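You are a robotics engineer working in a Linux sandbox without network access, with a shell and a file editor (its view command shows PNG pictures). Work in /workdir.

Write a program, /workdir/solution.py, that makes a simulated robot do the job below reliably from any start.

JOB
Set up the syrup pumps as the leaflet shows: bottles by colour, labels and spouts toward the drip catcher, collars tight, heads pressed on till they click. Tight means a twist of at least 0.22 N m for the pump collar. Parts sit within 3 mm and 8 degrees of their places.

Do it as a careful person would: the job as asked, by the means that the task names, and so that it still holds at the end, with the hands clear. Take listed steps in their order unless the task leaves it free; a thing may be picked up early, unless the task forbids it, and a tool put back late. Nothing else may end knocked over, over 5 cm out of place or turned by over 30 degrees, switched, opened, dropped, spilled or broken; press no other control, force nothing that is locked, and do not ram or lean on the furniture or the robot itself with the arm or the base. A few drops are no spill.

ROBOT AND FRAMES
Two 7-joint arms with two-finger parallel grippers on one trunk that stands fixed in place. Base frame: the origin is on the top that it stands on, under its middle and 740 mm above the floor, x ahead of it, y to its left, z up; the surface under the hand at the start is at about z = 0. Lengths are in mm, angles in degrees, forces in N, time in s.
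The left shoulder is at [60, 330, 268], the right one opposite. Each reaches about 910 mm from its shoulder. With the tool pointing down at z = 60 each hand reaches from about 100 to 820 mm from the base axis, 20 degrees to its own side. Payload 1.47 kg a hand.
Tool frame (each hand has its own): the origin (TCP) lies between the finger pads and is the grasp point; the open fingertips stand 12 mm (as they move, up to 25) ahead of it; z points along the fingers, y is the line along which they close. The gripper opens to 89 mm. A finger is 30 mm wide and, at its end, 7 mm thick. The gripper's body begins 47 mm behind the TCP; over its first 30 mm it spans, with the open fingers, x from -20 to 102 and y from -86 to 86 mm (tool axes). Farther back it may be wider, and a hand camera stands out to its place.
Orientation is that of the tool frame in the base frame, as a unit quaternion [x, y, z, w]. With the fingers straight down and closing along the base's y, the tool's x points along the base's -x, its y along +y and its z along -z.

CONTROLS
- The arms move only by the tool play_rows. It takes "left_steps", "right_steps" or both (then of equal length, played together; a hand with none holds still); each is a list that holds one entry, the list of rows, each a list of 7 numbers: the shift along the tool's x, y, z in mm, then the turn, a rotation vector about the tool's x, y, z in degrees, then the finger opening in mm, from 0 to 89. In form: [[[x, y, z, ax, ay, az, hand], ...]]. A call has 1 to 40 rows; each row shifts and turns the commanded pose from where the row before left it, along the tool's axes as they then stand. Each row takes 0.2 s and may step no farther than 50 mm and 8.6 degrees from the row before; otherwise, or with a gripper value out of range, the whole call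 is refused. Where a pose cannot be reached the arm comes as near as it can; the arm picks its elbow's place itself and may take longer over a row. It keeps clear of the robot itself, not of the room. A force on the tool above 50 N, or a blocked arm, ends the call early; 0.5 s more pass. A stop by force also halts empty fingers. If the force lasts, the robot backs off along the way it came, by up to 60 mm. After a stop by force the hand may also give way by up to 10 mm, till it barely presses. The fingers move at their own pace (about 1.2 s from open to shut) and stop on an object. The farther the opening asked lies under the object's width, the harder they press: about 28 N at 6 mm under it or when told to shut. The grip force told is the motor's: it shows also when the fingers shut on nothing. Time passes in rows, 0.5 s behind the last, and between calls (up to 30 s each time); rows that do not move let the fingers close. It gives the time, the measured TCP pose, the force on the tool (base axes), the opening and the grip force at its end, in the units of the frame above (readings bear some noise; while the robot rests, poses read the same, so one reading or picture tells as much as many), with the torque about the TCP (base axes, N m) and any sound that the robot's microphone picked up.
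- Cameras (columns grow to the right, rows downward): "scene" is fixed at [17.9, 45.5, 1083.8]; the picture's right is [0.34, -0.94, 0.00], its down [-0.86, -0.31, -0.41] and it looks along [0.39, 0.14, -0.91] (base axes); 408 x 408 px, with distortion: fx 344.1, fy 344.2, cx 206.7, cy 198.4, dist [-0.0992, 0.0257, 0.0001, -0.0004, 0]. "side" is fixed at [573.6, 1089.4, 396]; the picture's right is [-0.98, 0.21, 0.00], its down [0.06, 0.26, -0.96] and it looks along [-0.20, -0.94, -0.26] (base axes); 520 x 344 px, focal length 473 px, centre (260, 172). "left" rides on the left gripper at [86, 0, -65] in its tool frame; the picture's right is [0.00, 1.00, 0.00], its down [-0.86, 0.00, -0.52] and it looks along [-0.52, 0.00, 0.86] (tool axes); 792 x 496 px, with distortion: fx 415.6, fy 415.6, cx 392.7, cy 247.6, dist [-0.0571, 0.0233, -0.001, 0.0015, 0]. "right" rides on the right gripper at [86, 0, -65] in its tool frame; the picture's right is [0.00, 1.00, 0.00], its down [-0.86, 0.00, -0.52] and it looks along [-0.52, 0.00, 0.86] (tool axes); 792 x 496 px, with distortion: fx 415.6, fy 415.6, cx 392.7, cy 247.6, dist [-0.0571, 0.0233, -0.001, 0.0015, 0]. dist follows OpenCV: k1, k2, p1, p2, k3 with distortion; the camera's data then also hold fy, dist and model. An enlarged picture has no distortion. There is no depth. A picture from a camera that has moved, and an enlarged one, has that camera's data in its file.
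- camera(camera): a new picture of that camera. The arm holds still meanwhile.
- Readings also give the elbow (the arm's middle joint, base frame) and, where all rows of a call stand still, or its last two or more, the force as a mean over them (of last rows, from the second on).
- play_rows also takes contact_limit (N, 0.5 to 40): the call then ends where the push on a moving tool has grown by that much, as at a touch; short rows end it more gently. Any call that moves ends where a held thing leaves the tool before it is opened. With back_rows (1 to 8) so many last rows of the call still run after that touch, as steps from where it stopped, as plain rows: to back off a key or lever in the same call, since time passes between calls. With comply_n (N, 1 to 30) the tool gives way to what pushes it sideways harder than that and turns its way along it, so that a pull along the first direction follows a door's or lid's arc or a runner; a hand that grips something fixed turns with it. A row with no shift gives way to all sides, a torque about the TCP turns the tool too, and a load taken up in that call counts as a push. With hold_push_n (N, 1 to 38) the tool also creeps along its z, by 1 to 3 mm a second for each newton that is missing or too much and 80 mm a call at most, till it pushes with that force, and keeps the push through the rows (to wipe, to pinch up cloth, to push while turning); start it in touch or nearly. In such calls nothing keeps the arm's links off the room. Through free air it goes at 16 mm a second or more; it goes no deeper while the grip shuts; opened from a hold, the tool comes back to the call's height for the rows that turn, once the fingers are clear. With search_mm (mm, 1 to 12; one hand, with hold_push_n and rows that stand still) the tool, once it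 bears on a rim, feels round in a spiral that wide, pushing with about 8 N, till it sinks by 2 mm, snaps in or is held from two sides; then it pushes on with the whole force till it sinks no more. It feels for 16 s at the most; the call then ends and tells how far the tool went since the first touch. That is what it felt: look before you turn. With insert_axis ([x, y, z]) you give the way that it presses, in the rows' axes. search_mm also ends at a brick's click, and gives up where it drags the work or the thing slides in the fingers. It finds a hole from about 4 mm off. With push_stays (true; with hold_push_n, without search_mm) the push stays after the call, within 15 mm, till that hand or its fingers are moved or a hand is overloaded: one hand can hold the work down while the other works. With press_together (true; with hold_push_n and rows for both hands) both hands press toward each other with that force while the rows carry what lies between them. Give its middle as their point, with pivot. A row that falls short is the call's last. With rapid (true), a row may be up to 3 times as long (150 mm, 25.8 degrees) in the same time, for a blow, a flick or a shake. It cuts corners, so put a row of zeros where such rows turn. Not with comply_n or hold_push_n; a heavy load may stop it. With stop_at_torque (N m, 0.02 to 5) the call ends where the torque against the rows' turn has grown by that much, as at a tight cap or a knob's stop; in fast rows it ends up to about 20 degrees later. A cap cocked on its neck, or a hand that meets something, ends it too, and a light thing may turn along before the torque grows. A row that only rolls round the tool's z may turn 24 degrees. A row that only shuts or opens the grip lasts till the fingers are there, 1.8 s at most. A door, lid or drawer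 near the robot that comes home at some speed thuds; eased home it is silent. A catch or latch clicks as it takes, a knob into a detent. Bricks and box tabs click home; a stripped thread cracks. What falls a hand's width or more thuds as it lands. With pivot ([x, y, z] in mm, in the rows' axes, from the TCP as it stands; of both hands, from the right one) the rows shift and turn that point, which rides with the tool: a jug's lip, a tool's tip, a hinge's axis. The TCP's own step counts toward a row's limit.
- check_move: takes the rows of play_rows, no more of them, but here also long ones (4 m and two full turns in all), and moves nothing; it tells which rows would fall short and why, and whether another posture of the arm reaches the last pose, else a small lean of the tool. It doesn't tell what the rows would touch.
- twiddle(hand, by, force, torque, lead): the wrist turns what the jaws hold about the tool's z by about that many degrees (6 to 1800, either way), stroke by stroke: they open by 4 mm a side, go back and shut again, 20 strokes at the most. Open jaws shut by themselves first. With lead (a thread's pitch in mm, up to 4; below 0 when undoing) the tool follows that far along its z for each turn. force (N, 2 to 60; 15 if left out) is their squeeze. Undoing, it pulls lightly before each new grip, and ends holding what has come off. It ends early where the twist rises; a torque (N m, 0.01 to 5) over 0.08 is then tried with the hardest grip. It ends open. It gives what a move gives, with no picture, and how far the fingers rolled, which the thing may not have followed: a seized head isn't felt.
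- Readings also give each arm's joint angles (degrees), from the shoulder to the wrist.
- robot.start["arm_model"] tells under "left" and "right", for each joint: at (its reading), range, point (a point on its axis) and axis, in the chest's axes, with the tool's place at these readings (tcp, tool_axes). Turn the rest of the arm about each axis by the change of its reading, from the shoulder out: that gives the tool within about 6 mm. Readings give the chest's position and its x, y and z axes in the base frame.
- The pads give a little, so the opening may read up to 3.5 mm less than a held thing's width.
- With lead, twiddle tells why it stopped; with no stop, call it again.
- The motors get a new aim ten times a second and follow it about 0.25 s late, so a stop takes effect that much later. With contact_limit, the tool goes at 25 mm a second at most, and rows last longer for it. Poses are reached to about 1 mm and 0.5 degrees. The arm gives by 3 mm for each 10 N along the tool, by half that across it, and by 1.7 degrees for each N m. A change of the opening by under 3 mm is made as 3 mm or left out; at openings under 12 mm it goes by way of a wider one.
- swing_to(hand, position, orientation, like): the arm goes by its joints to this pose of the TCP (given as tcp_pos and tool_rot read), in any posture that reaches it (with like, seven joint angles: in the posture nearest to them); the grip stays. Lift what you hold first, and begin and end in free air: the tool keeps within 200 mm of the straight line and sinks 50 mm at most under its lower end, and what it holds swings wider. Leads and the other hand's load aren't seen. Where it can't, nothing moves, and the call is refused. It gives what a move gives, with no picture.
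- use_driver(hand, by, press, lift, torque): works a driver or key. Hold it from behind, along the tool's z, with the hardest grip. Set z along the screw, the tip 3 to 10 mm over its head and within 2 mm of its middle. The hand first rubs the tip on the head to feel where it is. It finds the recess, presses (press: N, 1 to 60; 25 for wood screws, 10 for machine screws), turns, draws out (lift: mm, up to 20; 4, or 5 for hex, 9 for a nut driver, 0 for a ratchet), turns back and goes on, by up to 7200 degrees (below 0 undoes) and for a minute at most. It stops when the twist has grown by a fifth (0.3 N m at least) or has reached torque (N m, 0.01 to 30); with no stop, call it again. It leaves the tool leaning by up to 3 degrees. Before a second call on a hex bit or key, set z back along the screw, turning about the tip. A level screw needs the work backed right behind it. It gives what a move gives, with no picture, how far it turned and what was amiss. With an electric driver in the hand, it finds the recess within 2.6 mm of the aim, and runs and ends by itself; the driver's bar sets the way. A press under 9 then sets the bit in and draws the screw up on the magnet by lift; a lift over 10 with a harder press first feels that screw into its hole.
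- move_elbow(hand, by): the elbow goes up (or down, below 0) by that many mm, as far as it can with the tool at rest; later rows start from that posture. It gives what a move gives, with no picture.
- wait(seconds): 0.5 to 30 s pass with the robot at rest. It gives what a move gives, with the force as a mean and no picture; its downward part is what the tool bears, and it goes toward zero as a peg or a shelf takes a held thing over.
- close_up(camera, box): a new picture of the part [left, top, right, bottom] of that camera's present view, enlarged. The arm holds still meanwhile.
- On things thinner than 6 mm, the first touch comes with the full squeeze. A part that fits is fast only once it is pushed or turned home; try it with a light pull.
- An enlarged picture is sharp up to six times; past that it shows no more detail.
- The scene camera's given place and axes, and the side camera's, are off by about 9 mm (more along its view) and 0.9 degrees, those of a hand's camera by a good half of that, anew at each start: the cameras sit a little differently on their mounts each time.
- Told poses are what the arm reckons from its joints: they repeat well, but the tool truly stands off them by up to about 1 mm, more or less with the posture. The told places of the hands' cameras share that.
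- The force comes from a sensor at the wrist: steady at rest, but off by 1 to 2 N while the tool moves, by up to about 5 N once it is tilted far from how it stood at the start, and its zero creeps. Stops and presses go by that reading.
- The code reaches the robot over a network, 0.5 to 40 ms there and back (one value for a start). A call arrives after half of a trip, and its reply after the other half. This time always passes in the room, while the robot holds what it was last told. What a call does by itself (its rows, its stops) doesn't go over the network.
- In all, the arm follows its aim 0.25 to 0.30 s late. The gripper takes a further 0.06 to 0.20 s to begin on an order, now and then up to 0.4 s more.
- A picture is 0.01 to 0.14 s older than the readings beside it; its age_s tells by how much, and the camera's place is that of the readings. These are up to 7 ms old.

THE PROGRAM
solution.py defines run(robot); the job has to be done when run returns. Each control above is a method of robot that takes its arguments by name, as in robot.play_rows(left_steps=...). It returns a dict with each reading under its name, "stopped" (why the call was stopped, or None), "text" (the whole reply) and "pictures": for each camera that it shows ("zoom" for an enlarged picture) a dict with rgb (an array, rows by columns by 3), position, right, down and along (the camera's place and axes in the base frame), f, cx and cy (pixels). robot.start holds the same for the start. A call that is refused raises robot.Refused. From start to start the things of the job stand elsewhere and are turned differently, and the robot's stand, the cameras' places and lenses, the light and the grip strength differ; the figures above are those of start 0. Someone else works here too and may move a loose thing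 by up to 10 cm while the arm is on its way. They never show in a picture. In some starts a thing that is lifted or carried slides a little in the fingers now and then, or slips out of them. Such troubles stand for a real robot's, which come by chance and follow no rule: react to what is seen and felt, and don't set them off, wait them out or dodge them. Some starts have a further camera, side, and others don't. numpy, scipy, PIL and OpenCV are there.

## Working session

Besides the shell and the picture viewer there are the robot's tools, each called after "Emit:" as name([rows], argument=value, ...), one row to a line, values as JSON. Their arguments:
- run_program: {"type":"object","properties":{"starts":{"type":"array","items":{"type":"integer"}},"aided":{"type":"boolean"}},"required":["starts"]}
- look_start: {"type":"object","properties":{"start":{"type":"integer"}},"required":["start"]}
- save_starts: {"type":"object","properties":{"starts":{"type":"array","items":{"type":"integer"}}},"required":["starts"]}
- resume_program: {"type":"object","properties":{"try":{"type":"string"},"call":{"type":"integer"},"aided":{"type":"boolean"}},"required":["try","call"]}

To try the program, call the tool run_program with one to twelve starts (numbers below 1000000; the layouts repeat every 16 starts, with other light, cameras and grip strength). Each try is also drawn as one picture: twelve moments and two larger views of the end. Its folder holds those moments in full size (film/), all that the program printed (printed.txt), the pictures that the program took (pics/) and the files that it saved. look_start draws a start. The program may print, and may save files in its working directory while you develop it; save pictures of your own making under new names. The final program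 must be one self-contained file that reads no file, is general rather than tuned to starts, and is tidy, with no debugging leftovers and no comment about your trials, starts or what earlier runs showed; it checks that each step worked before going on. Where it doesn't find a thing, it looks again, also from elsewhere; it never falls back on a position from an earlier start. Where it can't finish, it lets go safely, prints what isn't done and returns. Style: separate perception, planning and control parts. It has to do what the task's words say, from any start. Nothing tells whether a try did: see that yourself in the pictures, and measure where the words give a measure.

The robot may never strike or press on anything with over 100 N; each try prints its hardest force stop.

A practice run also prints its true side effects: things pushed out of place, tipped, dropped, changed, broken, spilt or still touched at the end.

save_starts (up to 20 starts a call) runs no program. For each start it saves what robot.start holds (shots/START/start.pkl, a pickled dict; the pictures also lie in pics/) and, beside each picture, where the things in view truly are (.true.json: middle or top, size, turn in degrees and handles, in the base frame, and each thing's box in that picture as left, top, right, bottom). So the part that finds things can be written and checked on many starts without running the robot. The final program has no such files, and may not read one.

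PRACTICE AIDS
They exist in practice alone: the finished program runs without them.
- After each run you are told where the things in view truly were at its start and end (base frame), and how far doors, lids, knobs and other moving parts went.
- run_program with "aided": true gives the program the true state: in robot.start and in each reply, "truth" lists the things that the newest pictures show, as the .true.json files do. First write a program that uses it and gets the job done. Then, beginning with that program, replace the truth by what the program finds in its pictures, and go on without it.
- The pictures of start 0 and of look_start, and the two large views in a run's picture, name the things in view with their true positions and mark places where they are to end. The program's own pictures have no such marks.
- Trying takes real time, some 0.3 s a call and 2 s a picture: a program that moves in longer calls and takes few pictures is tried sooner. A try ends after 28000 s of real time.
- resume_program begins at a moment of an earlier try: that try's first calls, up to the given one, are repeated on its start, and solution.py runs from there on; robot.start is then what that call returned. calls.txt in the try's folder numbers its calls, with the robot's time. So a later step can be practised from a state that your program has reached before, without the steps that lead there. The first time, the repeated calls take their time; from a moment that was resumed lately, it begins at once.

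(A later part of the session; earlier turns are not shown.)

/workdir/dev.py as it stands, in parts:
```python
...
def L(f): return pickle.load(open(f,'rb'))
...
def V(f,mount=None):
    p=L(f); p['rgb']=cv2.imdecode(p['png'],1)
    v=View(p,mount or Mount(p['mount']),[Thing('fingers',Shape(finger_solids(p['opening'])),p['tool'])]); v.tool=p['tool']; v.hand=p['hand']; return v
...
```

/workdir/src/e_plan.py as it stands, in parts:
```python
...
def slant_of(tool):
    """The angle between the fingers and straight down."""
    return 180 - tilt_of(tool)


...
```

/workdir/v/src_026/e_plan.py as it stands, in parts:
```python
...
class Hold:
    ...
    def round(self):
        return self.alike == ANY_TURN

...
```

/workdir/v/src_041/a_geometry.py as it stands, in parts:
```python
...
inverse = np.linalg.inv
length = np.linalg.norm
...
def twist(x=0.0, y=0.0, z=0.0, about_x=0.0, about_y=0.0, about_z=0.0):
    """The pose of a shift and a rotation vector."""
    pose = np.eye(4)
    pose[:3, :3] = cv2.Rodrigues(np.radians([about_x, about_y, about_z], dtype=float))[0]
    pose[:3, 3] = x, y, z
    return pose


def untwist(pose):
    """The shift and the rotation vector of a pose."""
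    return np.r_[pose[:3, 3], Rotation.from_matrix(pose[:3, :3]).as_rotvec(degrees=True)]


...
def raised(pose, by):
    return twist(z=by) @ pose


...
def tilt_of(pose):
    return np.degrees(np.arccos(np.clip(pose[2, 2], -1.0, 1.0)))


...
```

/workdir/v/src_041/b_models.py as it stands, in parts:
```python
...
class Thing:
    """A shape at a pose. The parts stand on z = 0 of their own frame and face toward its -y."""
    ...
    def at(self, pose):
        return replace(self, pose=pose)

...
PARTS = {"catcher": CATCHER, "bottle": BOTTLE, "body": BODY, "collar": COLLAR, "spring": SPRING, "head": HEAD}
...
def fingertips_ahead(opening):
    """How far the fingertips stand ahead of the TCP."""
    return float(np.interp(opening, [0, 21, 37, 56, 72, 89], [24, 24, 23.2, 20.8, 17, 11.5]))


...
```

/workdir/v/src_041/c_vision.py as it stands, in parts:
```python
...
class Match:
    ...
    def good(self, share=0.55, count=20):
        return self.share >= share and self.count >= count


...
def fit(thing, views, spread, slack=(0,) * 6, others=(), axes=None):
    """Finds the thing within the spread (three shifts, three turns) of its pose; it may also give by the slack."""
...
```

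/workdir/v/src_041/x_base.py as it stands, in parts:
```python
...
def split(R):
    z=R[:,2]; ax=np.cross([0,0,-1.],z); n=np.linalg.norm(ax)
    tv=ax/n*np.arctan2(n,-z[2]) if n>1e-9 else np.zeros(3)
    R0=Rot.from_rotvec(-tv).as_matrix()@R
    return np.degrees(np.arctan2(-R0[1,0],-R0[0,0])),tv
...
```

```bash
cd /workdir; sed -n 1,330p src/e_plan.py
```

```text
# =============================================================================
# Planning: grasps, places to look from, and routes between them
# =============================================================================

SENSES = {"left": 1, "right": -1}
FINGERS_DOWN = twist(about_y=180)
WRIST_BEHIND, WRIST_ASIDE, ARM_LONGEST, ARM_SHORTEST = 247.0, 76.0, 638.0, 135.0
ROW_SHIFT, CARRYING_SHIFT, SWEEP_STEP, ROW_TURN = 44.0, 32.0, 30.0, 8.2


def tool_pose(point, azimuth, lean=0.0):
    """The tool with its camera looking toward the azimuth and its fingers leaning that way."""
    return upright(*point, azimuth) @ twist(about_y=-lean) @ FINGERS_DOWN


def looking_at(camera, target, azimuth, distance, lean=0.0):
    """The tool's pose that puts the target in the middle of the picture; camera is its pose in the tool's frame."""
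    tool = tool_pose((0, 0, 0), azimuth, lean)
    return twist(*(target - mapped(tool @ camera, (0, 0, distance)))) @ tool


def azimuth_and_lean(tool):
    """The tool's turn about the upright, and the rotation vector that then tips it."""
    axis = np.cross(-UP, tool[:3, 2])
    lean = unit(axis) * np.degrees(np.arctan2(length(axis), -tool[2, 2]))
    return yaw_of(twist(0, 0, 0, *-lean) @ tool @ FINGERS_DOWN), lean


def wrist_of(side, tool):
    return tool[:3, 3] - WRIST_BEHIND * tool[:3, 2] - SHOULDERS[side]


def stretch(side, tool):
    """The distance from the shoulder to the wrist joint."""
    wrist = wrist_of(side, tool)
    return length(wrist - WRIST_ASIDE * unit(wrist - tool[:3, 2] * (wrist @ tool[:3, 2])))


def slant_of(tool):
    """The angle between the fingers and straight down."""
    return 180 - tilt_of(tool)


def slanted(tool):
    return slant_of(tool) > 42


def roll_of(side, tool):
    """About the last joint's angle, counted so that the ends of its range lie near 0 and 360."""
    return (azimuth_and_lean(tool)[0] - heading(wrist_of(side, tool))) % 360


def in_reach(side, tool, spare_roll=11.0):
    return (ARM_SHORTEST < stretch(side, tool) < ARM_LONGEST
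            and spare_roll < roll_of(side, tool) < 360 - spare_roll)


def robot_in_the_way(side):
    """The parts of the robot from which a hand has to keep away."""
    return [*TRUNK, *(Thing("arm", KEPT_FROM_OWN_FOOT if other == side else KEPT_FROM_OTHER_ARM, upright(*shoulder[:2]))
                      for other, shoulder in SHOULDERS.items())]


def highest(side, tool, wanted):
    """The wanted height for this pose, or the nearest lower one that the arm reaches."""
    return next((z for z in np.arange(wanted, 30.0, -5.0)
                 if stretch(side, raised(tool, z - tool[2, 3])) < ARM_LONGEST), min(wanted, 30.0))


def fan(radius, turn, lean, bearings):
    """Poses round the left shoulder, above all things, from which the camera takes in the table."""
    return [tool_pose((*(SHOULDERS["left"] + radius * direction(bearing))[:2], 350.0), bearing + turn, lean)
            for bearing in bearings]


SURVEYS = (fan(470, -45, 5, (-5, 25, 55)) + fan(470, -90, -18, range(48, -81, -16))
           + fan(300, 90, -18, range(-80, 49, 32)),
           fan(500, 60, -8, range(56, -73, -21)) + fan(340, -90, -10, range(-100, 81, 30)))


@cache
def gripper_shape(opening, upward):
    wrist = [] if upward is None else [Posed(WRIST_ROOM, twist(z=-WRIST_BEHIND, about_z=upward))]
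    return Shape(finger_solids(opening) + PALM + CAMERA_MOUNT + wrist)


def gripper_at(tool, opening):
    """The gripper as a thing. The wrist counts where it comes down among the things."""
    upward = 15 * round(heading(tool[2, :3]) / 15) if slanted(tool) else None
    return Thing("gripper", gripper_shape(round(opening), upward), tool)


def lowest(thing):
    return (thing.shape.points @ thing.pose[2, :3]).min() + thing.pose[2, 3]


def gap(mover, others, enough):
    """The least distance from a thing to the others, counted up to enough."""
    least, middle = enough, mover.middle
    for other in others:
        near = least + mover.shape.radius
        if length(other.middle - middle) - other.shape.radius > near or other.distance(middle[None])[0] > near:
            continue
        pair = (mover, other) if other.shape.radius > 110 else (other, mover)
        points = mapped(pair[0].pose, pair[0].shape.points)
        points = points[length(points - pair[1].middle, axis=1) < pair[1].shape.radius + least]
        if len(points):
            least = min(least, pair[1].distance(points).min())
    return least


def clearance(tools, opening, others, load=None, enough=30.0):
    """The least gap of the gripper, and of a load posed in the tool's frame, over these poses."""
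    least = enough
    for tool in tools:
        least = gap(gripper_at(tool, opening), others, least)
        if load is not None:
            least = gap(load.at(tool @ load.pose), others, least)
        if least < -5:
            break
    return least


def vantages(side, camera, points, azimuth, distance, lean, others):
    """Free poses near the one described from which the camera sees the points, the nearest first."""
    for turn, farther, more in sorted(itertools.product((0, -20, 20, -40, 40), (0, 50, -40, 100), (0, -15, 15, -30)),
                                      key=lambda change: length(np.divide(change, (20, 50, 15)))):
        tool = looking_at(camera, points.mean(0), azimuth + turn, distance + farther, lean + more)
        if in_reach(side, tool) and clearance([tool], 89, others) >= 25:
            hidden = np.any([hidden_by(thing, points, (tool @ camera)[:3, 3]) for thing in others], axis=0)
            if hidden.mean() < 0.1:
                yield tool


def line(start, goal, shift=ROW_SHIFT, turn=ROW_TURN):
    """Poses, a row apart, straight from the start to the goal."""
    step = untwist(inverse(start) @ goal)
    count = max(1, int(np.ceil(max(length(step[:3]) / shift, length(step[3:]) / turn))))
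    return [start @ twist(*step * (index + 1) / count) for index in range(count)]


def sweep(side, start, goal, bulge, timing):
    """Poses at z = 0 that go round the shoulder from under the start to under the goal.

    The hand turns during the part of the way that timing gives, in the sense that keeps its last joint in range.
    """
    shoulder = SHOULDERS[side][:2]
    ends = [pose[:2, 3] - shoulder for pose in (start, goal)]
    radii, bearing = [length(end) for end in ends], heading(ends[0])
    swing = heading(ends[1]) - bearing
    (azimuth, lean), (last_azimuth, last_lean) = azimuth_and_lean(start), azimuth_and_lean(goal)
    turn = roll_of(side, goal) - roll_of(side, start) + swing
    turn += wrapped(last_azimuth - azimuth - turn)
    way = abs(np.radians(swing)) * max(radii) + abs(radii[1] - radii[0]) + 2 * abs(bulge)
    turning = np.hypot(turn, length(last_lean - lean)) / (timing[1] - timing[0])
    poses = []
    for share in np.linspace(0, 1, int(max(way / SWEEP_STEP, turning / (ROW_TURN - 0.4))) + 2):
        turned = np.clip((share - timing[0]) / (timing[1] - timing[0]), 0, 1)
        radius = radii[0] + share * (radii[1] - radii[0]) + bulge * np.sin(np.pi * share)
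        pose = twist(0, 0, 0, *(lean + turned * (last_lean - lean))) @ tool_pose((0, 0, 0), azimuth + turned * turn)
        pose[:2, 3] = shoulder + radius * direction(bearing + share * swing)[:2]
        poses.append(pose)
    return poses


def over_things(side, level, first_z, last_z, cruising_z, is_clear):
    """The level poses, raised to the cruising height and over what is in the way; None if the arm is too short."""
    gone = np.cumsum([0, *itertools.starmap(apart, itertools.pairwise(level))])
    left, heights = gone[-1] - gone, []
    wanted = np.max([np.minimum(cruising_z, np.minimum(first_z + gone, last_z + left)),
                     first_z - gone, last_z - 2 * left], axis=0)
    for pose, z in zip(level, wanted):
        top = highest(side, pose, 560.0)
        heights.append(next((z for z in np.arange(min(z, top), top + 1, 15) if is_clear(raised(pose, z))), None))
        if heights[-1] is None:
            return None
    ramps = np.max(heights - 2 * np.maximum(abs(gone - gone[:, None]) - SWEEP_STEP / 2, 0), axis=1)
    return [raised(pose, highest(side, pose, z)) for pose, z in zip(level, ramps)]


def routes(side, start, goal, opening, others, load=None):
    """Ways from pose to pose that keep clear of the others, the roomy and plain ones first.

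    An empty hand goes high; a load goes low, so that it has not far to fall.
    """
    spare_roll = min(11.0, *(abs(wrapped(roll_of(side, end))) for end in (start, goal))) - 3
    hanging = max(24.0, -(load.points @ start[2, :3]).min()) if load else 24.0
    pace = CARRYING_SHIFT if load else ROW_SHIFT

    def room(pose, enough):
        movers = [gripper_at(pose, opening), *([load.at(pose @ load.pose)] if load else [])]
        return clearance([pose], opening, others, load, min(enough, *map(lowest, movers)))

    def keeps(pose, margin):
        margin = min(margin, *(end_gap - 1 + 0.1 * apart(pose, end) for end, end_gap in ends))
        return room(pose, margin) >= margin

    ends = [(end, room(end, 30.0)) for end in (start, goal)]
    for margin, timing, bulge, over in itertools.product(
            (22.0, 8.0) if ends[1][1] > 0 else (), ((0, 1), (0.5, 1), (0, 0.5)), (0, -70, 70, 140, -140, -220),
            (40,) if load else (165, 60)):
        corners = over_things(side, sweep(side, start, goal, bulge, timing), start[2, 3], goal[2, 3], hanging + over,
                              lambda pose: keeps(pose, margin))
        if corners:
            poses = [pose for first, second in itertools.pairwise([start, *corners, goal])
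                     if not np.allclose(first, second, atol=1e-3) for pose in line(first, second, pace)] or [goal]
            if (all(in_reach(side, pose, spare_roll) for pose in poses[:-1] if apart(pose, start) > 1)
                    and all(keeps(pose, 0.6 * margin if margin > 10 else margin - 3) for pose in poses)):
                yield poses


def round_shoulder(side, bearing, radius, z, roll):
    return tool_pose((*(SHOULDERS[side] + radius * direction(bearing))[:2], z), bearing + roll)


def home(side, roll=180.0):
    """A pose in free air, far from the wall."""
    return round_shoulder(side, {"left": 40, "right": 60}[side], 400, 400, roll)


# From home to where an arm is out of the other's way; the right one folds to pass the wall.
PARKING = {"left": [round_shoulder("left", 135, 490, 420, 180)],
           "right": [round_shoulder("right", bearing, radius, z, 270)
                     for bearing, radius, z in ((50, 165, 380), (-125, 165, 380), (-125, 490, 420))]}


ANY_TURN = tuple(range(0, 360, 15))
ANY_LEAN = (0, -12, 12, -24, 24, -34, 34)
ANY_SIDE = (-60, -75, -90, 30, -120, 120, -150, 150)
FROM_ABOVE = (-60, -75, -90, -105, -120)
ANY_ROLL = (0, -18, 18, -35, 35)
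APPROACH, RETREAT, OVER_TABLE = 75.0, 60.0, 2.5


@dataclass(frozen=True)
class Hold:
    """How a standing part of some kind is taken."""
    width: float            # between the pads
    height: float           # on the part, down to which the fingertips reach
    spare: float            # the opening exceeds the width by this on the way in
    squeeze: float          # and lies under it by this to hold
    lift: float             # how far the part is drawn out
    hover: float            # how far above its place it is brought
    alike: tuple            # turns of the part that come to the same
    turns: tuple = ANY_TURN             # of the tool against the part
    leans: tuple = ANY_LEAN
    shifts: tuple = ((0, 0),)           # along the part's x and z

    def pinch(self, point, turn, lean):
        """The tool's pose that has the point between the pads, just behind their ends."""
        return tool_pose(point, turn, lean) @ twist(z=6 - fingertips_ahead(self.width))

    def grasps(self, part):
        """The tool's poses in the part's frame, each with a cost for being less sure than the plain one."""
        for (along, higher), lean, turn in itertools.product(self.shifts, self.leans, self.turns):
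            lower_corner = 6 * np.cos(np.radians(lean)) + 15 * np.sin(np.radians(abs(lean)))
            yield (self.pinch((along, 0, self.height + higher + max(6.0, lower_corner - 3)), turn, lean),
                   0.3 * abs(lean) + 0.025 * lean ** 2 + 0.15 * abs(along) + higher)

    def off_the_table(self, tool):
        """The pose drawn up between the jaws, so far that the fingertips keep off the table, open and shut."""
        tips = np.vstack([lattice((-15, 15), (-opening / 2 - 7, opening / 2 + 7), [fingertips_ahead(opening)])
                          for opening in (self.width, self.width + self.spare)])
        way = UP - tool[:3, 1] * tool[2, 1]
        return twist(*way / way[2] * max(OVER_TABLE - mapped(tool, tips)[:, 2].min(), 0)) @ tool


@dataclass(frozen=True)
class FallenHold(Hold):
    """How a fallen part is taken: so slantwise that the wrist can turn it over. The turns count from level jaws."""
    span: tuple = (0, 0)    # of the heights on the part at which the pads may bear; they aim at the height
    facets: int = 1         # the pads lie flat on the part every so many degrees round it

    def grasps(self, part):
        down, axis = -part.pose[2, :3], np.outer(spaced(*self.span, 1.0), UP)
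        level = self.facets * round(heading(down) / self.facets)
        rolls = ([(level + half + turn, abs(turn)) for half in (0, 180) for turn in self.turns]
                 if abs(down[2]) < 0.9 else [(turn, 0) for turn in ANY_TURN])
        for lean, (turn, askew), aside, higher in itertools.product(self.leans, rolls, (0, -4, 4), spaced(-7, 7, 3.5)):
            tool = part.pose @ self.pinch(aside * direction(turn) + UP * (self.height + higher), turn, lean)
            if slant_of(tool) < 66:
                held = inverse(part.pose) @ self.off_the_table(tool)
                on_pads = mapped(inverse(held), axis) - UP * (fingertips_ahead(self.width) - 15)
                if (borne := np.count_nonzero((abs(on_pads) < 13).all(1))) >= 6:
                    yield held, 0.5 * max(14 - borne, 0) + 0.3 * (abs(aside) + abs(higher) + askew)


@dataclass(frozen=True)
class EndsHold(Hold):
    """How a short part that lies on its side is taken by its two ends."""

    def grasps(self, part):
        if abs(part.pose[2, 2]) < 0.3:
            for turn, lean in itertools.product(self.turns, self.leans):
                tool = self.pinch(mapped(part.pose, UP * self.height), heading(part.pose[:3, 2]) + turn, lean)
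                yield inverse(part.pose) @ self.off_the_table(tool), 12 + 0.2 * abs(lean)


HOLDS = {
    "catcher": Hold(50, CATCHER_TOP - 6, 16, 9, 40, 32, (0, 180), (0, 180), shifts=((0, 0), (-70, 0), (70, 0))),
    "bottle": Hold(50, 68, 20, 9, 40, 36, (0,), FACES, shifts=((0, 0), (0, 6), (0, 20))),
    "body": Hold(10, 131, 22, 10, 128, 125, ANY_TURN, leans=ANY_LEAN[:5]),
    "collar": Hold(36.5, 4, 16, 9, 40, 72, ANY_TURN),
    "spring": Hold(20.5, 5, 16, 4, 40, 52, ANY_TURN),
    "head": Hold(32, 6, 16, 9, 40, 32, (0,), (90, 270, 60, 120, 240, 300)),
}
FALLEN_HOLDS = {
    "bottle": FallenHold(50, 80, 20, 9, 40, 36, ANY_TURN, (0,), ANY_SIDE[:4], span=(50, 100), facets=90),
    "body": FallenHold(10, 147, 14, 10, 40, 125, ANY_TURN, ANY_ROLL, ANY_SIDE[:4], span=(129, 161)),
    "collar": FallenHold(36.5, 11.5, 14, 9, 40, 72, ANY_TURN, ANY_ROLL[:3], ANY_SIDE, span=(0, 19)),
    "spring": FallenHold(20.5, 17.5, 14, 4, 40, 52, ANY_TURN, ANY_ROLL[:3], ANY_SIDE[:4], span=(2, 23)),
    "head": FallenHold(24, 1, 14, 9, 40, 32, ANY_TURN, ANY_ROLL[:3], ANY_SIDE[1:], span=(0, 18)),
}
# Where a fallen part can also be taken just to lay it down elsewhere.
SHIFTING_HOLDS = {
    "bottle": [FallenHold(50, 50, 20, 9, 40, 36, ANY_TURN, (0,), FROM_ABOVE, span=(10, 100), facets=90)],
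    "body": [FallenHold(19.3, 94, 12, 8, 60, 40, ANY_TURN, ANY_ROLL, FROM_ABOVE, span=(77, 111)),
             FallenHold(6.1, 48, 14, 6, 60, 40, ANY_TURN, ANY_ROLL, FROM_ABOVE, span=(25, 70)),
             FallenHold(6.1, 22, 14, 6, 90, 40, ANY_TURN, ANY_ROLL, FROM_ABOVE, span=(2, 45))],
    "collar": [EndsHold(19.6, 9.8, 14, 8, 40, 40, ANY_TURN, (90, 270))],
    "spring": [EndsHold(24, 12.5, 14, 3, 40, 40, ANY_TURN, (90, 270))],
    "head": [EndsHold(27.5, 13.7, 16, 8, 40, 40, ANY_TURN, (90, 270))],
}


def hold_for(part):
    return (HOLDS if part.standing else FALLEN_HOLDS)[part.name]
```

```bash
cd /workdir; sed -n 330,539p src/e_plan.py; cat x/ed.py; cat x/q38.py
```

```text
def goes_straight_in(part):
    """A fallen part is first stood on the table, if it can stand and the fingers let it reach the table."""
    return part.standing or part.name in ("body", "head")


def backed_off(part, tool, by):
    """The open hand moved back from a part: upward from a high one, else along its own axis."""
    return raised(tool, by) if part.middle[2] > 45 and not slanted(tool) else tool @ twist(z=-by)


def drawn_out(part, hold, tool):
    """The tool once it has lifted the part clear of where it rests."""
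    if not part.standing or slanted(tool):
        return raised(tool, hold.lift)
    return backed_off(part, tool, hold.hover if part.pose[2, 3] > 100 else hold.lift)


@dataclass
class Plan:
    """A way to move a part: the arm, the grasp in the part's frame, and the part's pose at the end."""
    part: Thing
    hold: Hold
    side: str
    held: np.ndarray
    cost: float
    place: np.ndarray = None
    pocket: int = None      # None if the place is on the table

    @property
    def grasp(self):
        return self.part.pose @ self.held

    @property
    def release(self):
        return self.place @ self.held


def tightness(gap_left):
    return 60 * np.exp(-gap_left / 5)


def slant_cost(tool):
    return 0.15 * max(slant_of(tool) - 36, 0)


def pick_cost(side, part, hold, tool, others):
    """What it costs to take the part with the tool at this pose; None if that can't be done."""
    way = [*(backed_off(part, tool, by) for by in (0, 25, 50, APPROACH)), drawn_out(part, hold, tool)]
    closed = gripper_at(tool, hold.width + 3)
    if (not all(in_reach(side, pose) for pose in (way[0], *way[-2:])) or lowest(closed) < 0.5
            or gap(closed, [part], 5.0) < 0):
        return None
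    if (kept := clearance(way, hold.width + hold.spare, others, enough=25.0)) < 1:
        return None
    stretches = [stretch(side, pose) for pose in (way[0], *way[-2:])]
    return (tightness(kept) + slant_cost(tool) + 0.01 * abs(roll_of(side, tool) - 180)
            + 0.15 * max(max(stretches) - 590, 0) + 0.8 * max(190 - min(stretches), 0))


def place_cost(side, hold, placed, tool, others):
    """What it costs to let a part go with the tool at this pose; None if that can't be done.

    A part that is laid on its side may be let go a little early, when the fingertips meet the table.
    """
    way = [tool, raised(tool, 30), backed_off(placed, tool, RETREAT), raised(tool, max(hold.hover, RETREAT))]
    if (slant_of(tool) > 95 or not all(in_reach(side, pose, 14.0) for pose in (way[0], *way[-2:]))
            or (early := max(0.5 - lowest(gripper_at(tool, hold.width)), 0)) > (0 if placed.standing else 11)):
        return None
    if (kept := clearance(way, hold.width + 10, others, enough=20.0)) < 1:
        return None
    return (tightness(kept) + slant_cost(tool) + 2 * early + 0.15 * max(stretch(side, way[-1]) - 570, 0)
            + 0.1 * max(260 - stretch(side, tool), 0))


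def picks(side, part, others, more_holds=()):
    """The ways in which this arm can take the part, as plans that have no place yet."""
    others = [other for other in others if other is not part]
    return [Plan(part, hold, side, held, doubt + cost) for hold in (hold_for(part), *more_holds)
            for held, doubt in hold.grasps(part)
            if (cost := pick_cost(side, part, hold, part.pose @ held, others)) is not None]


def same_places(part, hold, place):
    """The poses that come to the same as the place. A fallen part may be rolled, as long as it stays on the table."""
    if part.at(place).standing:
        return [place @ spin for spin in turns(*hold.alike)]
    return [place @ spin for spin in turns(*ANY_TURN) if lowest(part.at(place @ spin)) > lowest(part.at(place)) - 1]


def plans(taken, place, pocket, others):
    """The ways to go on from these picks to the place, best first. Fallen parts are let go with the jaws level."""
    found, ends, poses = [], {}, {}
    for pick in taken:
        around, ways = [other for other in others if other is not pick.part], []
        if pick.hold not in poses:
            poses[pick.hold] = same_places(pick.part, pick.hold, place)
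        for pose in poses[pick.hold]:
            end, placed = pose @ pick.held, pick.part.at(pose)
            if not placed.standing and abs(end[2, 1]) > 0.15:
                continue
            if (key := (pick.hold, *np.round(end, 2).ravel())) not in ends:
                ends[key] = place_cost(pick.side, pick.hold, placed, end, around)
            if ends[key] is not None:
                cost = (pick.cost + ends[key] + 2 * (placed.middle - pick.part.at(place).middle)[2]
                        + 0.02 * abs(roll_of(pick.side, end) - roll_of(pick.side, pick.grasp)))
                ways.append(replace(pick, cost=cost, place=pose, pocket=pocket))
        found += sorted(ways, key=lambda plan: plan.cost)[:1 if pick.part.standing else None]
    return unlike(found)


def unlike(found):
    """The plans in the order of their costs, without those that differ little from a cheaper one."""
    kept = {}
    for plan in sorted(found, key=lambda plan: plan.cost):
        kept.setdefault(tuple(np.round(np.r_[plan.grasp[:3, :3].ravel(), plan.release[:3, :3].ravel(),
                                             plan.held[:2, 3] / 300], 1)), plan)
    return list(kept.values())


def way_of(plan, start, others):
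    """The legs of the tool's whole way for a plan, or None if one of them has no clear route."""
    part, hold, tool, end = plan.part, plan.hold, plan.grasp, plan.release
    lifted, load = drawn_out(part, hold, tool), part.at(inverse(plan.held))
    there = next(routes(plan.side, start, backed_off(part, tool, APPROACH), hold.width + hold.spare, others), None)
    carry = there and next(routes(plan.side, lifted, raised(end, hold.hover), hold.width,
                                  [other for other in others if other is not part], load), None)
    return carry and [there, [tool], [lifted], carry, [end], [backed_off(part.at(plan.place), end, RETREAT)]]


def lying_rests(part):
    """The ways in which a fallen part can be laid down: on its side, or as it lies now if it can't drop far."""
    rests = [resting(part.shape, *attitude) for attitude in RESTING[part.name] if 45 < attitude[0] < 135]
    present = twist(*-part.middle[:2], -lowest(part)) @ part.pose
    if part.middle[2] - lowest(part) < 20 and all(length(rest[2, :3] - present[2, :3]) > 0.1 for rest in rests):
        rests.append(present)
    return rests


def spare_spots(part, others, most):
    """Open places on the table where a part can wait: amid the other things, and handy for both arms."""
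    middles = np.array([thing.middle[:2] for thing in others if thing.name != "wall"], np.float32)
    hull, spots = cv2.convexHull(middles), lattice(range(100, 600, 25), range(-200, 700, 25), [20])
    spots = spots[[cv2.pointPolygonTest(hull, tuple(spot[:2]), True) > 0 for spot in spots]]
    room = np.min([other.distance(spots) for other in others if other is not part], axis=0)
    room -= length(part.shape.points[:, :2], axis=1).max()
    reaches = np.array([length(spots[:, :2] - shoulder[:2], axis=1) for shoulder in SHOULDERS.values()])
    worth = (np.minimum(room, 90 if part.standing else 150) - 0.3 * np.maximum(abs(reaches[0] - 400) - 120, 0)
             - 0.05 * reaches[1])
    found = []
    for index in np.argsort(-worth):
        place = upright(*spots[index, :2])
        if room[index] > 15 and len(found) < most and all(apart(place, other) > 70 for other in found):
            found.append(place)
    return found


def open_places(part, rest, others):
    """The part's poses at the spare spots, resting in this way and turned in any way that makes a difference."""
    spins = turns(0) if rest[2, 2] < -0.9 or (rest[2, 2] > 0.9 and hold_for(part).alike == ANY_TURN) else turns(*FACES)
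    places = [spot @ spin @ rest for spot in spare_spots(part.at(rest), others, 6 if part.standing else 4)
              for spin in spins]
    return [place for place in places if gap(part.at(place), others, 12.0) >= 12]


def raking_way(side, part, point, shift, attitude, others):
    """The shut hand's poses above, behind and beyond a point of the part; None if it has no room for them."""
    tips = mapped(attitude, lattice((-15, 15), (-7, 7), [fingertips_ahead(0)]))
    tool = twist(*point[:2] - tips.mean(0)[:2], max(lowest(part), 0) + OVER_TABLE - tips[:, 2].min()) @ attitude
    beyond = twist(*shift - 15 * unit(shift)) @ tool
    for back in spaced(15, 45, 6):
        behind = twist(*-back * unit(shift)) @ tool
        down = line(behind, backed_off(part, behind, APPROACH), 15)
        if (not all(in_reach(side, pose) for pose in (down[-1], behind, beyond))
                or clearance([behind], 0, others, enough=5.0) < 2):
            return None
        if clearance([behind, *down], 0, [part], enough=5.0) > 3:
            way = [*down, *line(behind, beyond, 15), *line(beyond, raised(beyond, 130))]
            return (down[-1], behind, beyond) if clearance(way, 0, others, enough=5.0) > 2 else None
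    return None


def rakes(side, part, others):
    """Ways to push a part into the open with the shut fingertips; those that gain the most room come first."""
    def room(point):
        return min(other.distance(np.array([[*point[:2], 100.0]]))[0] for other in others)

    def slides(shift):
        return all(gap(part.at(twist(*share * shift) @ part.pose), others, 5.0) > min(gap(part, others, 5.0), 3) - 1
                   for share in (0.25, 0.5, 0.75, 1))

    count = int(np.ceil(part.shape.height / 45))
    points = mapped(part.pose, np.outer(np.arange(count) + 0.5, UP * part.shape.height / count))
    shifts = [shift for stroke in (90, 50) for way in ANY_TURN if slides(shift := stroke * direction(way))]
    attitudes = [twist(0, 0, 0, *lean * direction(way)) @ tool_pose((0, 0, 0), azimuth)
                 for lean in (0, 12, 24, 36) for way in (ANY_TURN[::3] if lean else [0]) for azimuth in ANY_TURN[::2]]
    for point, shift in sorted(itertools.product(points, shifts), key=lambda push: -room(sum(push)))[:40]:
        if room(point + shift) > room(point) + 15:
            ways = (raking_way(side, part, point, shift, attitude, others) for attitude in attitudes)
            yield from itertools.islice(filter(None, ways), 2)


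def stances(point, azimuths, stroke, opening, others):
    """The left hand's upright poses at the point with room to turn on by the stroke, the best first."""
    costs = {}
    for azimuth in azimuths:
        tools = [tool_pose(point, azimuth + turned) for turned in spaced(0, stroke, 20)]
        if all(in_reach("left", tool, 35.0) for tool in tools) and (kept := clearance(tools, opening, others)) > 1:
            costs[azimuth] = tightness(kept) + 0.01 * abs(roll_of("left", tools[0]) + stroke / 2 - 180)
    return [tool_pose(point, azimuth) for azimuth in sorted(costs, key=costs.get)]
def sub(f,a,b,n=1):
    f='/workdir/src/'+f; s=open(f).read(); assert s.count(a)>=1,(f,a); open(f,'w').write(s.replace(a,b) if n==0 else s.replace(a,b,n))
def between(f,a,b,new):
    f='/workdir/src/'+f; s=open(f).read(); i=s.index(a); j=s.index(b,i) if b else len(s); open(f,'w').write(s[:i]+new+s[j:])
A,B,C,D,S,P,F,G,H,Z='a_geometry.py b_models.py c_vision.py d_chart.py d_survey.py e_plan.py f_control.py g_job.py h_steps.py z_debug.py'.split()
from cp import *
import re
def old(c,v,pinch):
    m=fit(c,[v],(2,0,0,0,0,0),(0,.5,.3,.3,.7,.3),axes=pinch)
    for sunk in (3,13,23):
        if m.good(.9 if sunk<10 else .7): break
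        s=fit(c.at(raised(c.pose,-sunk)),[v],(4,0,6,0,6,0),(0,.5,0,.5,0,.5),axes=pinch); m=s if s.share>m.share+.1 else m
    return m
def new(c,v,pinch):
    m=fit(c,[v],(2,0,0,0,0,0),(0,.5,.3,.3,.7,.3),axes=pinch)
    level=upright(*pinch[:3,3],heading(pinch[:3,1])-90)
    for sunk in (2,7,13,19,25):
        if m.good(.9 if sunk<10 else .7): break
        s=fit(c.at(raised(c.pose,-sunk)),[v],(1.5,0,3.5,0,6,0),(0,.5,0,.5,0,.5),axes=level); m=s if s.share>m.share+.1 else m
    return m
R=[]
for d in sorted(glob.glob('/workdir/runs/03[0349]_start*')+glob.glob('/workdir/runs/04[03]_start*')):
    run,st=int(d.split('/')[-1][:3]),int(d.split('start')[-1])
    for m in re.finditer(r'v(\d+) in hand (\w+) .*share ([\d.]+) n',open(d+'/log.txt').read()):
        n,name,sh=int(m[1]),m[2],float(m[3])
        if sh>(.75 if name=='catcher' else .55): continue
        f=f'{d}/v{n:03d}.pkl'; p=L(f)
        if not p.get('load'): continue
        v=V(f); c=Thing(name,PARTS[name],p['reading']@p['load'][1]); pinch=p['reading']@twist(z=fingertips_ahead(p['opening'])-6)
        T=[t for t in p['truth'] or [] if name in t['name']]
        def err(m):
            mid=c.at(m.pose).middle
            if not T: return None
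            t=min(T,key=lambda t:length(np.array(t['centre'])-mid)); return f"{m.share:.2f} {(np.array(t['centre'])-mid).round(0)} tilt {tilt_of(m.pose):.0f}/{t['tilt']}"
        print(run,st,n,name,sh,'slant',round(slant_of(pinch)),'| old',err(old(c,v,pinch)),'| new',err(new(c,v,pinch)),flush=True)
```

```bash
cd /workdir; grep -nE "SETBACK|step|plan|in hand|slid|sight|placed|END|lowered|no slide" runs/043_start98/log.txt | cut -c1-230 | head -50; cat x/cp.py
```

```text
57:  v79 step ((put in (catcher 1)))
60:  v83 plan <catcher [ 252. -184.    0.] 45> left t0 l0 [-0.  0. 32.] None 53.51
63:  v87 sight catcher [[ 254.64 -183.38    0.  ] yaw 45.16 tilt 0.0 share 0.94 n 198] [ 2.12 -1.26  0.    0.   -0.    0.3 ]
68:  v92 in hand catcher [[ 255.28 -184.01   40.45] yaw 45.19 tilt 0.1 share 1.00 n 146] [ 0.55  0.03 -0.37 -0.03  0.11  0.05] (((255.00 -184.00 49.00) -135.00 0 (40.00 57.00)))
70:  v95 in hand catcher [[550.62 399.46  32.91] yaw 89.72 tilt 0.3 share 1.00 n 146] [ 0.05 -0.01 -0.09 -0.04  0.03 -0.02] (((550.00 399.00 41.00) -90.00 0 (31.00 50.00)))
76:  v99 step ((put in (catcher 1)))
77:  v100 plan <catcher [550. 400.   0.] 90> left t180 l24 [76. -0. 33.] 1 44.02
79:  v103 sight catcher [[550.59 399.09   0.  ] yaw 89.81 tilt 0.0 share 0.92 n 220] [-0.91 -0.59  0.    0.    0.   -0.19]
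84:  v108 in hand catcher [[550.07 415.86  36.97] yaw 90.04 tilt 0.1 share 0.98 n 220] [-0.41 -0.15 -0.27 -0.11  0.04 -0.22] (((550.00 416.00 45.00) -90.00 0 (36.00 53.00)))
86:  v111 in hand catcher [[186.6  262.33  40.24] yaw 57.08 tilt 0.2 share 0.26 n 220] [-0.24  0.07  0.01 -0.05  0.19 -0.1 ] (((187.00 262.00 44.00) -123.00 3 (29.00 58.00)))
87:  v111 slid catcher [[191.28 270.04  36.79] yaw 56.96 tilt 2.7 share 0.84 n 220] [ 7.12 -0.06 -3.18  0.05  2.91 -0.03]
88:  v111 sight station [[219.52 242.08   0.  ] yaw -122.86 tilt 0.0 share 0.75 n 154] [-1.47 -0.03  0.    0.    0.    0.24]
89:  v111 sight caddy [[219.52 242.08   0.  ] yaw -122.86 tilt 0.0 share 0.75 n 154] [-0.  0.  0.  0.  0.  0.]
97:  v119 sight catcher [[187.22 262.69  14.13] yaw 56.95 tilt 0.0 share 0.65 n 220] [-0.21  0.82  6.13  0.    0.   -0.19]
98:  v119 placed catcher (((183.00 257.00 20.00) -123.00 2 (8.00 31.00)))
100:  v119 step ((put in (catcher 1)))
101:  v119 SETBACK the hand has no room above the caddy
129:  v172 step ((put in (catcher 1)))
130:  v172 SETBACK the hand has no room above the caddy
165:  v234 step ((put in (catcher 1)))
166:  v234 SETBACK the hand has no room above the caddy
201:  v296 step ((put in (catcher 1)))
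202:  v296 SETBACK the hand has no room above the caddy
237:  v358 step ((put in (catcher 1)))
238:  v358 SETBACK the hand has no room above the caddy
273:  v420 step ((put in (catcher 1)))
274:  v420 SETBACK the hand has no room above the caddy
309:  v482 step ((put in (catcher 1)))
310:  v482 SETBACK the hand has no room above the caddy
313:  v485 END ((put in (catcher 1)) (put in (bottle 1))) 16
"offline job from a checkpoint: job=cp(run,start,n)"
import sys; sys.path.insert(0,'/workdir'); sys.path.insert(0,'/workdir/x')
import dev
from dev import *
src=open('/workdir/src/z_debug.py').read().replace("open('log.txt', 'w', buffering=1)","sys.stdout")
exec(src,dev.__dict__)
class R: n=0; last={}
dev._ROBOT[0]=R()
def cp(run,start,n):
    fs=sorted(glob.glob(RUN((run,start))+'/state*.pkl'),key=lambda f:abs(int(f.split('state')[-1][:-4])-n))
    j=dev._rich(L(fs[0]),{})['job']; j.__dict__.pop('travel',None)
    for h in (j.hand,j.idle): h.lens['rgb']=np.zeros((496,792,3),np.uint8)
    return j
Hand.can_follow=lambda s,*a:True
def use(j,side):
    if side!=j.hand.side: j.hand,j.idle=j.idle,j.hand; j.hand.aim=home(side)
Job.use=use
txt=dev._txt
def views_of(run,start,lo,hi,mount=None):
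    out=[]
    for n in nums((run,start)):
        if lo<n<=hi: v=V(f'{RUN((run,start))}/v{n:03d}.pkl',mount); v.n=n; out.append(v)
    return out
def blockers(j,part,side='left'):
    O=[o for o in j.obstacles(side=side) if o is not part]; C=collections.Counter()
    for hold in (hold_for(part),*(() if part.standing else SHIFTING_HOLDS.get(part.name,()))):
        for held,_ in hold.grasps(part):
            tool=part.pose@held; way=[*(backed_off(part,tool,by) for by in (0,25,50,APPROACH)),drawn_out(part,hold,tool)]
            if not all(in_reach(side,p) for p in (way[0],*way[-2:])): C[hold.height,'reach']+=1; continue
            cl=gripper_at(tool,hold.width+3)
            if lowest(cl)<.5: C[hold.height,'low']+=1; continue
            if gap(cl,[part],5.)<0: C[hold.height,'self']+=1; continue
            b=tuple(o.name for o in O if clearance(way,hold.width+hold.spare,[o],enough=5.)<1)
            C[hold.height,b or 'OK']+=1
    return dict(C)
```

```bash
cd /workdir; sed -n '/^def fit/,/^def locate/p' src/c_vision.py; sed -n '/^def locate/,/^def [a-z_]*(/p' src/c_vision.py src/d_survey.py | head -60; cat x/q31.py | head -30
```

```text
def fit(thing, views, spread, slack=(0,) * 6, others=(), axes=None):
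    """Finds the thing within the spread (three shifts, three turns) of its pose; it may also give by the slack."""
    spread, matches = np.array(spread, float), []
    for shares in ((), (1.0, 0.3) if spread[:3].max() < 8 else (1.0, 0.35, 0.12)):
        fitter = Fitter(thing, views, others, axes)
        for share in shares:
            fitter.search(spread * share)
        for reach in (1.0, 0.6, 0.4):
            fitter.settle(np.maximum(spread, slack), reach)
        matches.append(fitter.match())
    return max(matches, key=lambda match: match.share)


def loose_match(thing, views, others):
    """The thing's match at its pose, where each view may be off by as much as the arm errs."""
    matches = []
    for view in views:
        fitter = Fitter(thing, [view], others, twist(*thing.middle))
        for reach in (1.4, 0.8, 0.5):
            fitter.settle(np.array([1, 1, 1, 0.2, 0.2, 0.2]), reach)
        matches.append(fitter.match())
    count = sum(match.count for match in matches)
    return Match(thing.pose, sum(match.share * match.count for match in matches) / max(count, 1), count)


def calibrate(mount, views, caddy, spread, others=(), close_view=None):
    """Finds the mount's error from several views of the caddy; returns the caddy's match.

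    A view of the open fingers, posed in the tool's frame, pins down the camera's place.
    """
    seen_at = [fit(caddy, [view], (spread, spread, spread, 0, 0, spread / 6), (0, 0, 0, 1.5, 1.5, 0), others)
               for view in views]
    pairs = [(view, found.pose) for view, found in zip(views, seen_at) if found.good(0.45, 60)]
    if len(pairs) < 3:
        return Match(caddy.pose, 0.0, 0)
    guess = np.r_[mount.error, caddy.pose[:2, 3], 0.0, yaw_of(caddy.pose)]
    expected = np.array([6, 6, 8, 1, 1, 1, 1e4, 1e4, 1 if close_view else 0.01, 1e4])
    for reach, close_reach in ((1.5, 0), (2.5, 10), (2.0, 4), (1.5, 2)):
        outlines = [Outline(view, caddy.at(pose), others) for view, pose in pairs]
        edges = [outline.nearest_edges(reach) for outline in outlines]
        if close_view and close_reach:
            fingers = Outline(close_view, Thing("fingers", OPEN_FINGERS, np.eye(4)))
            finger_edges = fingers.nearest_edges(close_reach)

        def misses(values):
            mount.error = values[:6]
            pose = upright(*values[6:])
            found = [(outline.offsets(pose) - offsets) * clear for outline, (offsets, clear) in zip(outlines, edges)]
            if close_view and close_reach:
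                found += [(fingers.offsets(np.eye(4)) - finger_edges[0]) * finger_edges[1]] * 12
            return np.concatenate([*found, values / expected])

        guess = least_squares(misses, guess, loss="soft_l1", f_scale=0.3).x
        mount.error = guess[:6]
        pairs = [(view, upright(*guess[6:])) for view, _ in pairs]
    return loose_match(caddy.at(upright(*guess[6:])), [view for view, _ in pairs], others)
def locate(thing, views, spread, others):
    """The thing's match near its pose; the spread counts along level axes."""
    match = fit(thing, views, spread, others=others, axes=thing.pose if thing.standing else twist(*thing.middle))
    if thing.name == "catcher" and (astray := slots_astray(thing.at(match.pose), views, others)):
        return fit(thing.at(match.pose @ twist(x=astray * SLOT_PITCH)), views, np.minimum(spread, 1), others=others)
    return match


def with_spout(match, views, others):
from cp import *
import re,pickle
st0=pickle.load(open('/workdir/shots/0/start.pkl','rb'))
M=st0['arm_model']
from scipy.spatial.transform import Rotation as Ro
def fk(side,J):
    m=M[side]; T=np.eye(4); pts=[]
    for p,ax,at,a in zip(m['point'],m['axis'],m['at'],J):
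        p=np.array(p,float); pts.append(mapped(T,p))
        R=np.eye(4); R[:3,:3]=Ro.from_rotvec(np.radians(a-at)*np.array(ax)).as_matrix(); R[:3,3]=p-R[:3,:3]@p
        T=T@R
    tool=np.eye(4); tool[:3,:3]=np.array(m['tool_axes']).T; tool[:3,3]=m['tcp']
    return np.array(pts)+(0,0,268),twist(z=268)@T@tool
if __name__=='__main__':
    print(fk('left',[-12, 81, 70, 120, -27, 26, -78]))
    j=cp(40,101,470); print(txt(j.bench.things()))
    out=[]
    for d in sorted(glob.glob('/workdir/runs/03[349]_start*')+glob.glob('/workdir/runs/040_start*')):
        run,st=int(d.split('/')[-1][:3]),int(d.split('start')[-1]); job=None
        for l in open(d+'/log.txt'):
            if (m:=re.match(r'\s+== checkpoint (\d+)',l)):
                try: job=cp(run,st,int(m[1]))
                except Exception as e: job=None
            if job and (m:=re.match(r' #(\d+) \S+ ([lr]) .* J\[([^]]*)\]',l)):
                side={'l':'left','r':'right'}[m[2]]; J=eval(m[3]); P,tool=fk(side,J)
                seg=np.linspace(P[3],P[4],12)
                if seg[:,2].min()<330:
                    ds=[(t.distance(seg).min(),t.name) for t in job.bench.things()]
                    dd=min(ds)
                    if dd[0]<125 or P[3][2]<300: out.append((dd[0],dd[1],run,st,int(m[1]),m[2],round(slant_of(tool)),P[3][2].round(),P[4][2].round(),J))
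```

```bash
cd /workdir/x; cat > q39.py <<'EOF'
from cp import *
import re
def old(c,v,pinch):
    m=fit(c,[v],(2,0,0,0,0,0),(0,.5,.3,.3,.7,.3),axes=pinch)
    for sunk in (3,13,23):
        if m.good(.9 if sunk<10 else .7): break
        s=fit(c.at(raised(c.pose,-sunk)),[v],(4,0,6,0,6,0),(0,.5,0,.5,0,.5),axes=pinch); m=s if s.share>m.share+.1 else m
    return m
def new(c,v,pinch):
    m=fit(c,[v],(2,0,0,0,0,0),(0,.5,.3,.3,.7,.3),axes=pinch)
    for sunk,spread in ((0,(1,0,1,0,6,0)),(3,(4,0,6,0,6,0)),(13,(4,0,6,0,6,0)),(23,(4,0,6,0,6,0))):
        if m.good(.9 if sunk<10 else .7): break
        s=fit(c.at(raised(c.pose,-sunk)),[v],spread,(0,.5,0,.5,0,.5),axes=pinch); m=s if s.share>m.share+.1 else m
    return m
for d in sorted(glob.glob('/workdir/runs/0[234]*_start*')):
    run,st=int(d.split('/')[-1][:3]),int(d.split('start')[-1])
    if run<29 or not os.path.exists(d+'/log.txt'): continue
    for m in re.finditer(r'v(\d+) in hand (catcher) .*share ([\d.]+) n',open(d+'/log.txt').read()):
        n,name,sh=int(m[1]),m[2],float(m[3])
        if sh>.9: continue
        f=f'{d}/v{n:03d}.pkl'
        if not os.path.exists(f): continue
        p=L(f)
        if not p.get('load'): continue
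        v=V(f); c=Thing(name,PARTS[name],p['reading']@p['load'][1]); pinch=p['reading']@twist(z=fingertips_ahead(p['opening'])-6)
        T=[t for t in p['truth'] or [] if name in t['name']]
        def err(m):
            mid=c.at(m.pose).middle
            if not T: return None
            t=min(T,key=lambda t:length(np.array(t['centre'])-mid)); return f"{m.share:.2f} {(np.array(t['centre'])-mid).round(0)} tilt {tilt_of(m.pose):.0f}/{t['tilt']} {untwist(inverse(pinch) @ m.pose @ inverse(c.pose) @ pinch).round(1)}"
        print(run,st,n,name,sh,'slant',round(slant_of(pinch)),'| old',err(old(c,v,pinch)),'| new',err(new(c,v,pinch)),flush=True)
EOF
OMP_NUM_THREADS=1 timeout 550 python3 q39.py 2>&1 | tail -30; sed -n '/^def slots_astray/,/^def /p' ../src/c_vision.py ../src/d_survey.py; grep -n "SLOT_PITCH" ../src/*.py | head
```

```text
Traceback (most recent call last):
  File "/workdir/x/q39.py", line 17, in <module>
    if run<29 or not os.path.exists(d+'/log.txt'): continue
                     ^^
NameError: name 'os' is not defined. Did you forget to import 'os'?
def slots_astray(catcher, views, others):
    """By how many slots the catcher's row of slots in the views is shifted against its pose."""
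    shifts = np.arange(-3, 4)
    xs = SLOTS_X[0] + np.arange(shifts[0], len(SLOTS_X) + shifts[-1]) * SLOT_PITCH
    points, votes = mapped(catcher.pose, lattice(xs, (-8, 8, -17.6, 17.6), [CATCHER_TOP + 0.5])), np.zeros(len(xs))
    for view in views:
        seen = view.sees(points, others).reshape(-1, 4).all(1)
        tones = np.log(read_pixels(view.rgb, view.project(points)).mean(1) + 4).reshape(-1, 4)
        darker = tones[:, 2:].min(1) - tones[:, :2].max(1)
        if seen.any() and (usual := np.median(darker[seen])) > 0.1:
            votes += seen * (np.clip(darker / usual, 0, 1) - 0.4)
    return shifts[np.argmax(np.convolve(votes, np.ones(len(SLOTS_X)), "valid") - 0.1 * np.abs(shifts))]


def locate(thing, views, spread, others):
../src/b_models.py:230:SLOT_PITCH, CATCHER_TOP = 210 / 26, 16.6
../src/b_models.py:231:SLOTS_X = (np.arange(26) - 12.5) * SLOT_PITCH
../src/d_survey.py:57:    xs = SLOTS_X[0] + np.arange(shifts[0], len(SLOTS_X) + shifts[-1]) * SLOT_PITCH
../src/d_survey.py:72:        return fit(thing.at(match.pose @ twist(x=astray * SLOT_PITCH)), views, np.minimum(spread, 1), others=others)
```

```bash
cd /workdir/x; sed -i 's/^import re$/import re,os/' q39.py; OMP_NUM_THREADS=1 timeout 550 python3 q39.py 2>&1 | tail -30
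```

```text
31 43 92 catcher 0.77 slant 0 | old 0.99 [-0. -0. -1.] tilt 0/0 [ 0.9  0.1 -1.4 -0.   0.2 -0.1] | new 0.99 [-0. -0. -1.] tilt 0/0 [ 0.9  0.1 -1.4 -0.   0.2 -0.1]
32 48 169 catcher 0.43 slant 0 | old 0.57 [-3.  1. -4.] tilt 1/0 [ 3.  -0.8  0.2  0.   0.8  0.1] | new 0.57 [-3.  1. -4.] tilt 1/0 [ 3.  -0.8  0.2  0.   0.8  0.1]
32 54 102 catcher 0.27 slant 0 | old 0.49 [49. 75. -0.] tilt 0/0 [-2.1  0.3 -0.2  0.  -0.1  0.1] | new 0.49 [49. 75. -0.] tilt 0/0 [-2.1  0.3 -0.2  0.  -0.1  0.1]
32 54 105 catcher 0.52 slant 0 | old 0.46 [-60.  69.   5.] tilt 2/0 [ 2.7  0.1  5.9 -0.  -2.4 -0.3] | new 0.46 [-60.  69.   5.] tilt 2/0 [ 2.7  0.1  5.9 -0.  -2.4 -0.3]
32 56 93 catcher 0.83 slant 0 | old 1.00 [ 1.  1. -1.] tilt 0/0 [ 0.6  0.2 -1.7  0.1  0.4  0.1] | new 1.00 [ 1.  0. -1.] tilt 0/0 [ 0.5  0.2 -1.5  0.1  0.4  0.1]
32 59 91 catcher 0.87 slant 0 | old 0.99 [-0.  1. -1.] tilt 0/0 [ 0.8 -1.2 -1.5  0.1 -0.  -0.1] | new 0.99 [-0.  1. -1.] tilt 0/0 [ 0.7 -1.2 -1.5  0.  -0.1 -0.1]
33 66 113 catcher 0.87 slant 24 | old 0.84 [ 0.  2. -0.] tilt 0/0 [ 0.2  0.3 -0.2 -0.1 -0.  -0.2] | new 0.84 [ 0.  2. -0.] tilt 0/0 [ 0.2  0.3 -0.2 -0.1 -0.  -0.2]
34 74 95 catcher 0.77 slant 0 | old 0.99 [ 0.  0. -1.] tilt 0/0 [ 0.8  0.5 -1.6  0.   0.2  0.1] | new 1.00 [ 0. -0. -1.] tilt 0/0 [ 0.8  0.5 -1.5  0.1  0.2  0.1]
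39 89 95 catcher 0.77 slant 12 | old 0.97 [ 1. -0. -2.] tilt 0/0 [ 1.5  0.1 -2.3 -0.  -0.1 -0.1] | new 0.97 [ 1. -0. -2.] tilt 0/0 [ 1.4  0.1 -2.2 -0.  -0.1 -0.1]
39 91 93 catcher 0.85 slant 0 | old 0.99 [ 0. -1. -1.] tilt 0/0 [ 0.4  0.9 -1.5 -0.  -0.   0. ] | new 0.99 [ 0. -1. -1.] tilt 0/0 [ 0.3  0.9 -1.5 -0.  -0.   0. ]
39 95 91 catcher 0.89 slant 0 | old 0.99 [ 1.  0. -1.] tilt 1/1 [ 0.8 -0.4 -1.2 -0.1  0.1 -0.1] | new 0.99 [ 1.  0. -1.] tilt 1/1 [ 0.8 -0.4 -1.2 -0.1  0.1 -0.1]
40 101 99 catcher 0.87 slant 0 | old 0.91 [-1.  1. -0.] tilt 0/0 [ 0.3 -0.5 -0.6  0.  -0.3 -0.1] | new 0.91 [-1.  1. -0.] tilt 0/0 [ 0.3 -0.5 -0.6  0.  -0.3 -0.1]
40 98 111 catcher 0.89 slant 24 | old 0.87 [ 1.  1. -0.] tilt 0/0 [ 0.7 -0.9 -0.1  0.1 -0.2  0. ] | new 0.87 [ 1.  1. -0.] tilt 0/0 [ 0.7 -0.9 -0.1  0.1 -0.2  0. ]
43 101 99 catcher 0.86 slant 0 | old 0.96 [-0.  1. -1.] tilt 0/0 [ 0.2 -0.4 -0.6  0.  -0.2 -0. ] | new 0.96 [-0.  1. -1.] tilt 0/0 [ 0.2 -0.4 -0.6  0.  -0.2 -0. ]
43 101 199 catcher 0.88 slant 0 | old 0.98 [ 0. -0.  0.] tilt 0/0 [-0.  -0.7 -0.6 -0.  -0.2 -0. ] | new 0.98 [ 0. -0.  0.] tilt 0/0 [-0.  -0.7 -0.6 -0.  -0.2 -0. ]
43 120 93 catcher 0.83 slant 0 | old 1.00 [-0.  1. -2.] tilt 0/0 [ 1.4  0.  -1.9  0.1 -0.1 -0.1] | new 1.00 [-1.  1. -2.] tilt 0/0 [ 1.3  0.  -1.7  0.  -0.2 -0.1]
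43 120 175 catcher 0.78 slant 0 | old 0.97 [-1.  1. -1.] tilt 0/0 [ 0.7  0.4 -1.6 -0.   0.1 -0.1] | new 0.97 [-1.  1. -1.] tilt 0/0 [ 0.6  0.4 -1.5 -0.   0.1 -0.1]
43 121 94 catcher 0.73 slant 12 | old 0.98 [ 0.  1. -2.] tilt 0/0 [ 1.1  0.  -2.1  0.1 -0.   0.1] | new 0.97 [-0.  1. -2.] tilt 0/0 [ 1.   0.  -2.   0.1 -0.   0.1]
43 98 111 catcher 0.26 slant 24 | old 0.70 [-2. -3. -0.] tilt 2/3 [ 4.6 -0.5 -0.6  0.2  2.1  0.3] | new 0.86 [ 0. -1. -1.] tilt 3/3 [ 0.9 -1.1 -0.4  0.2  2.7  0. ]
```

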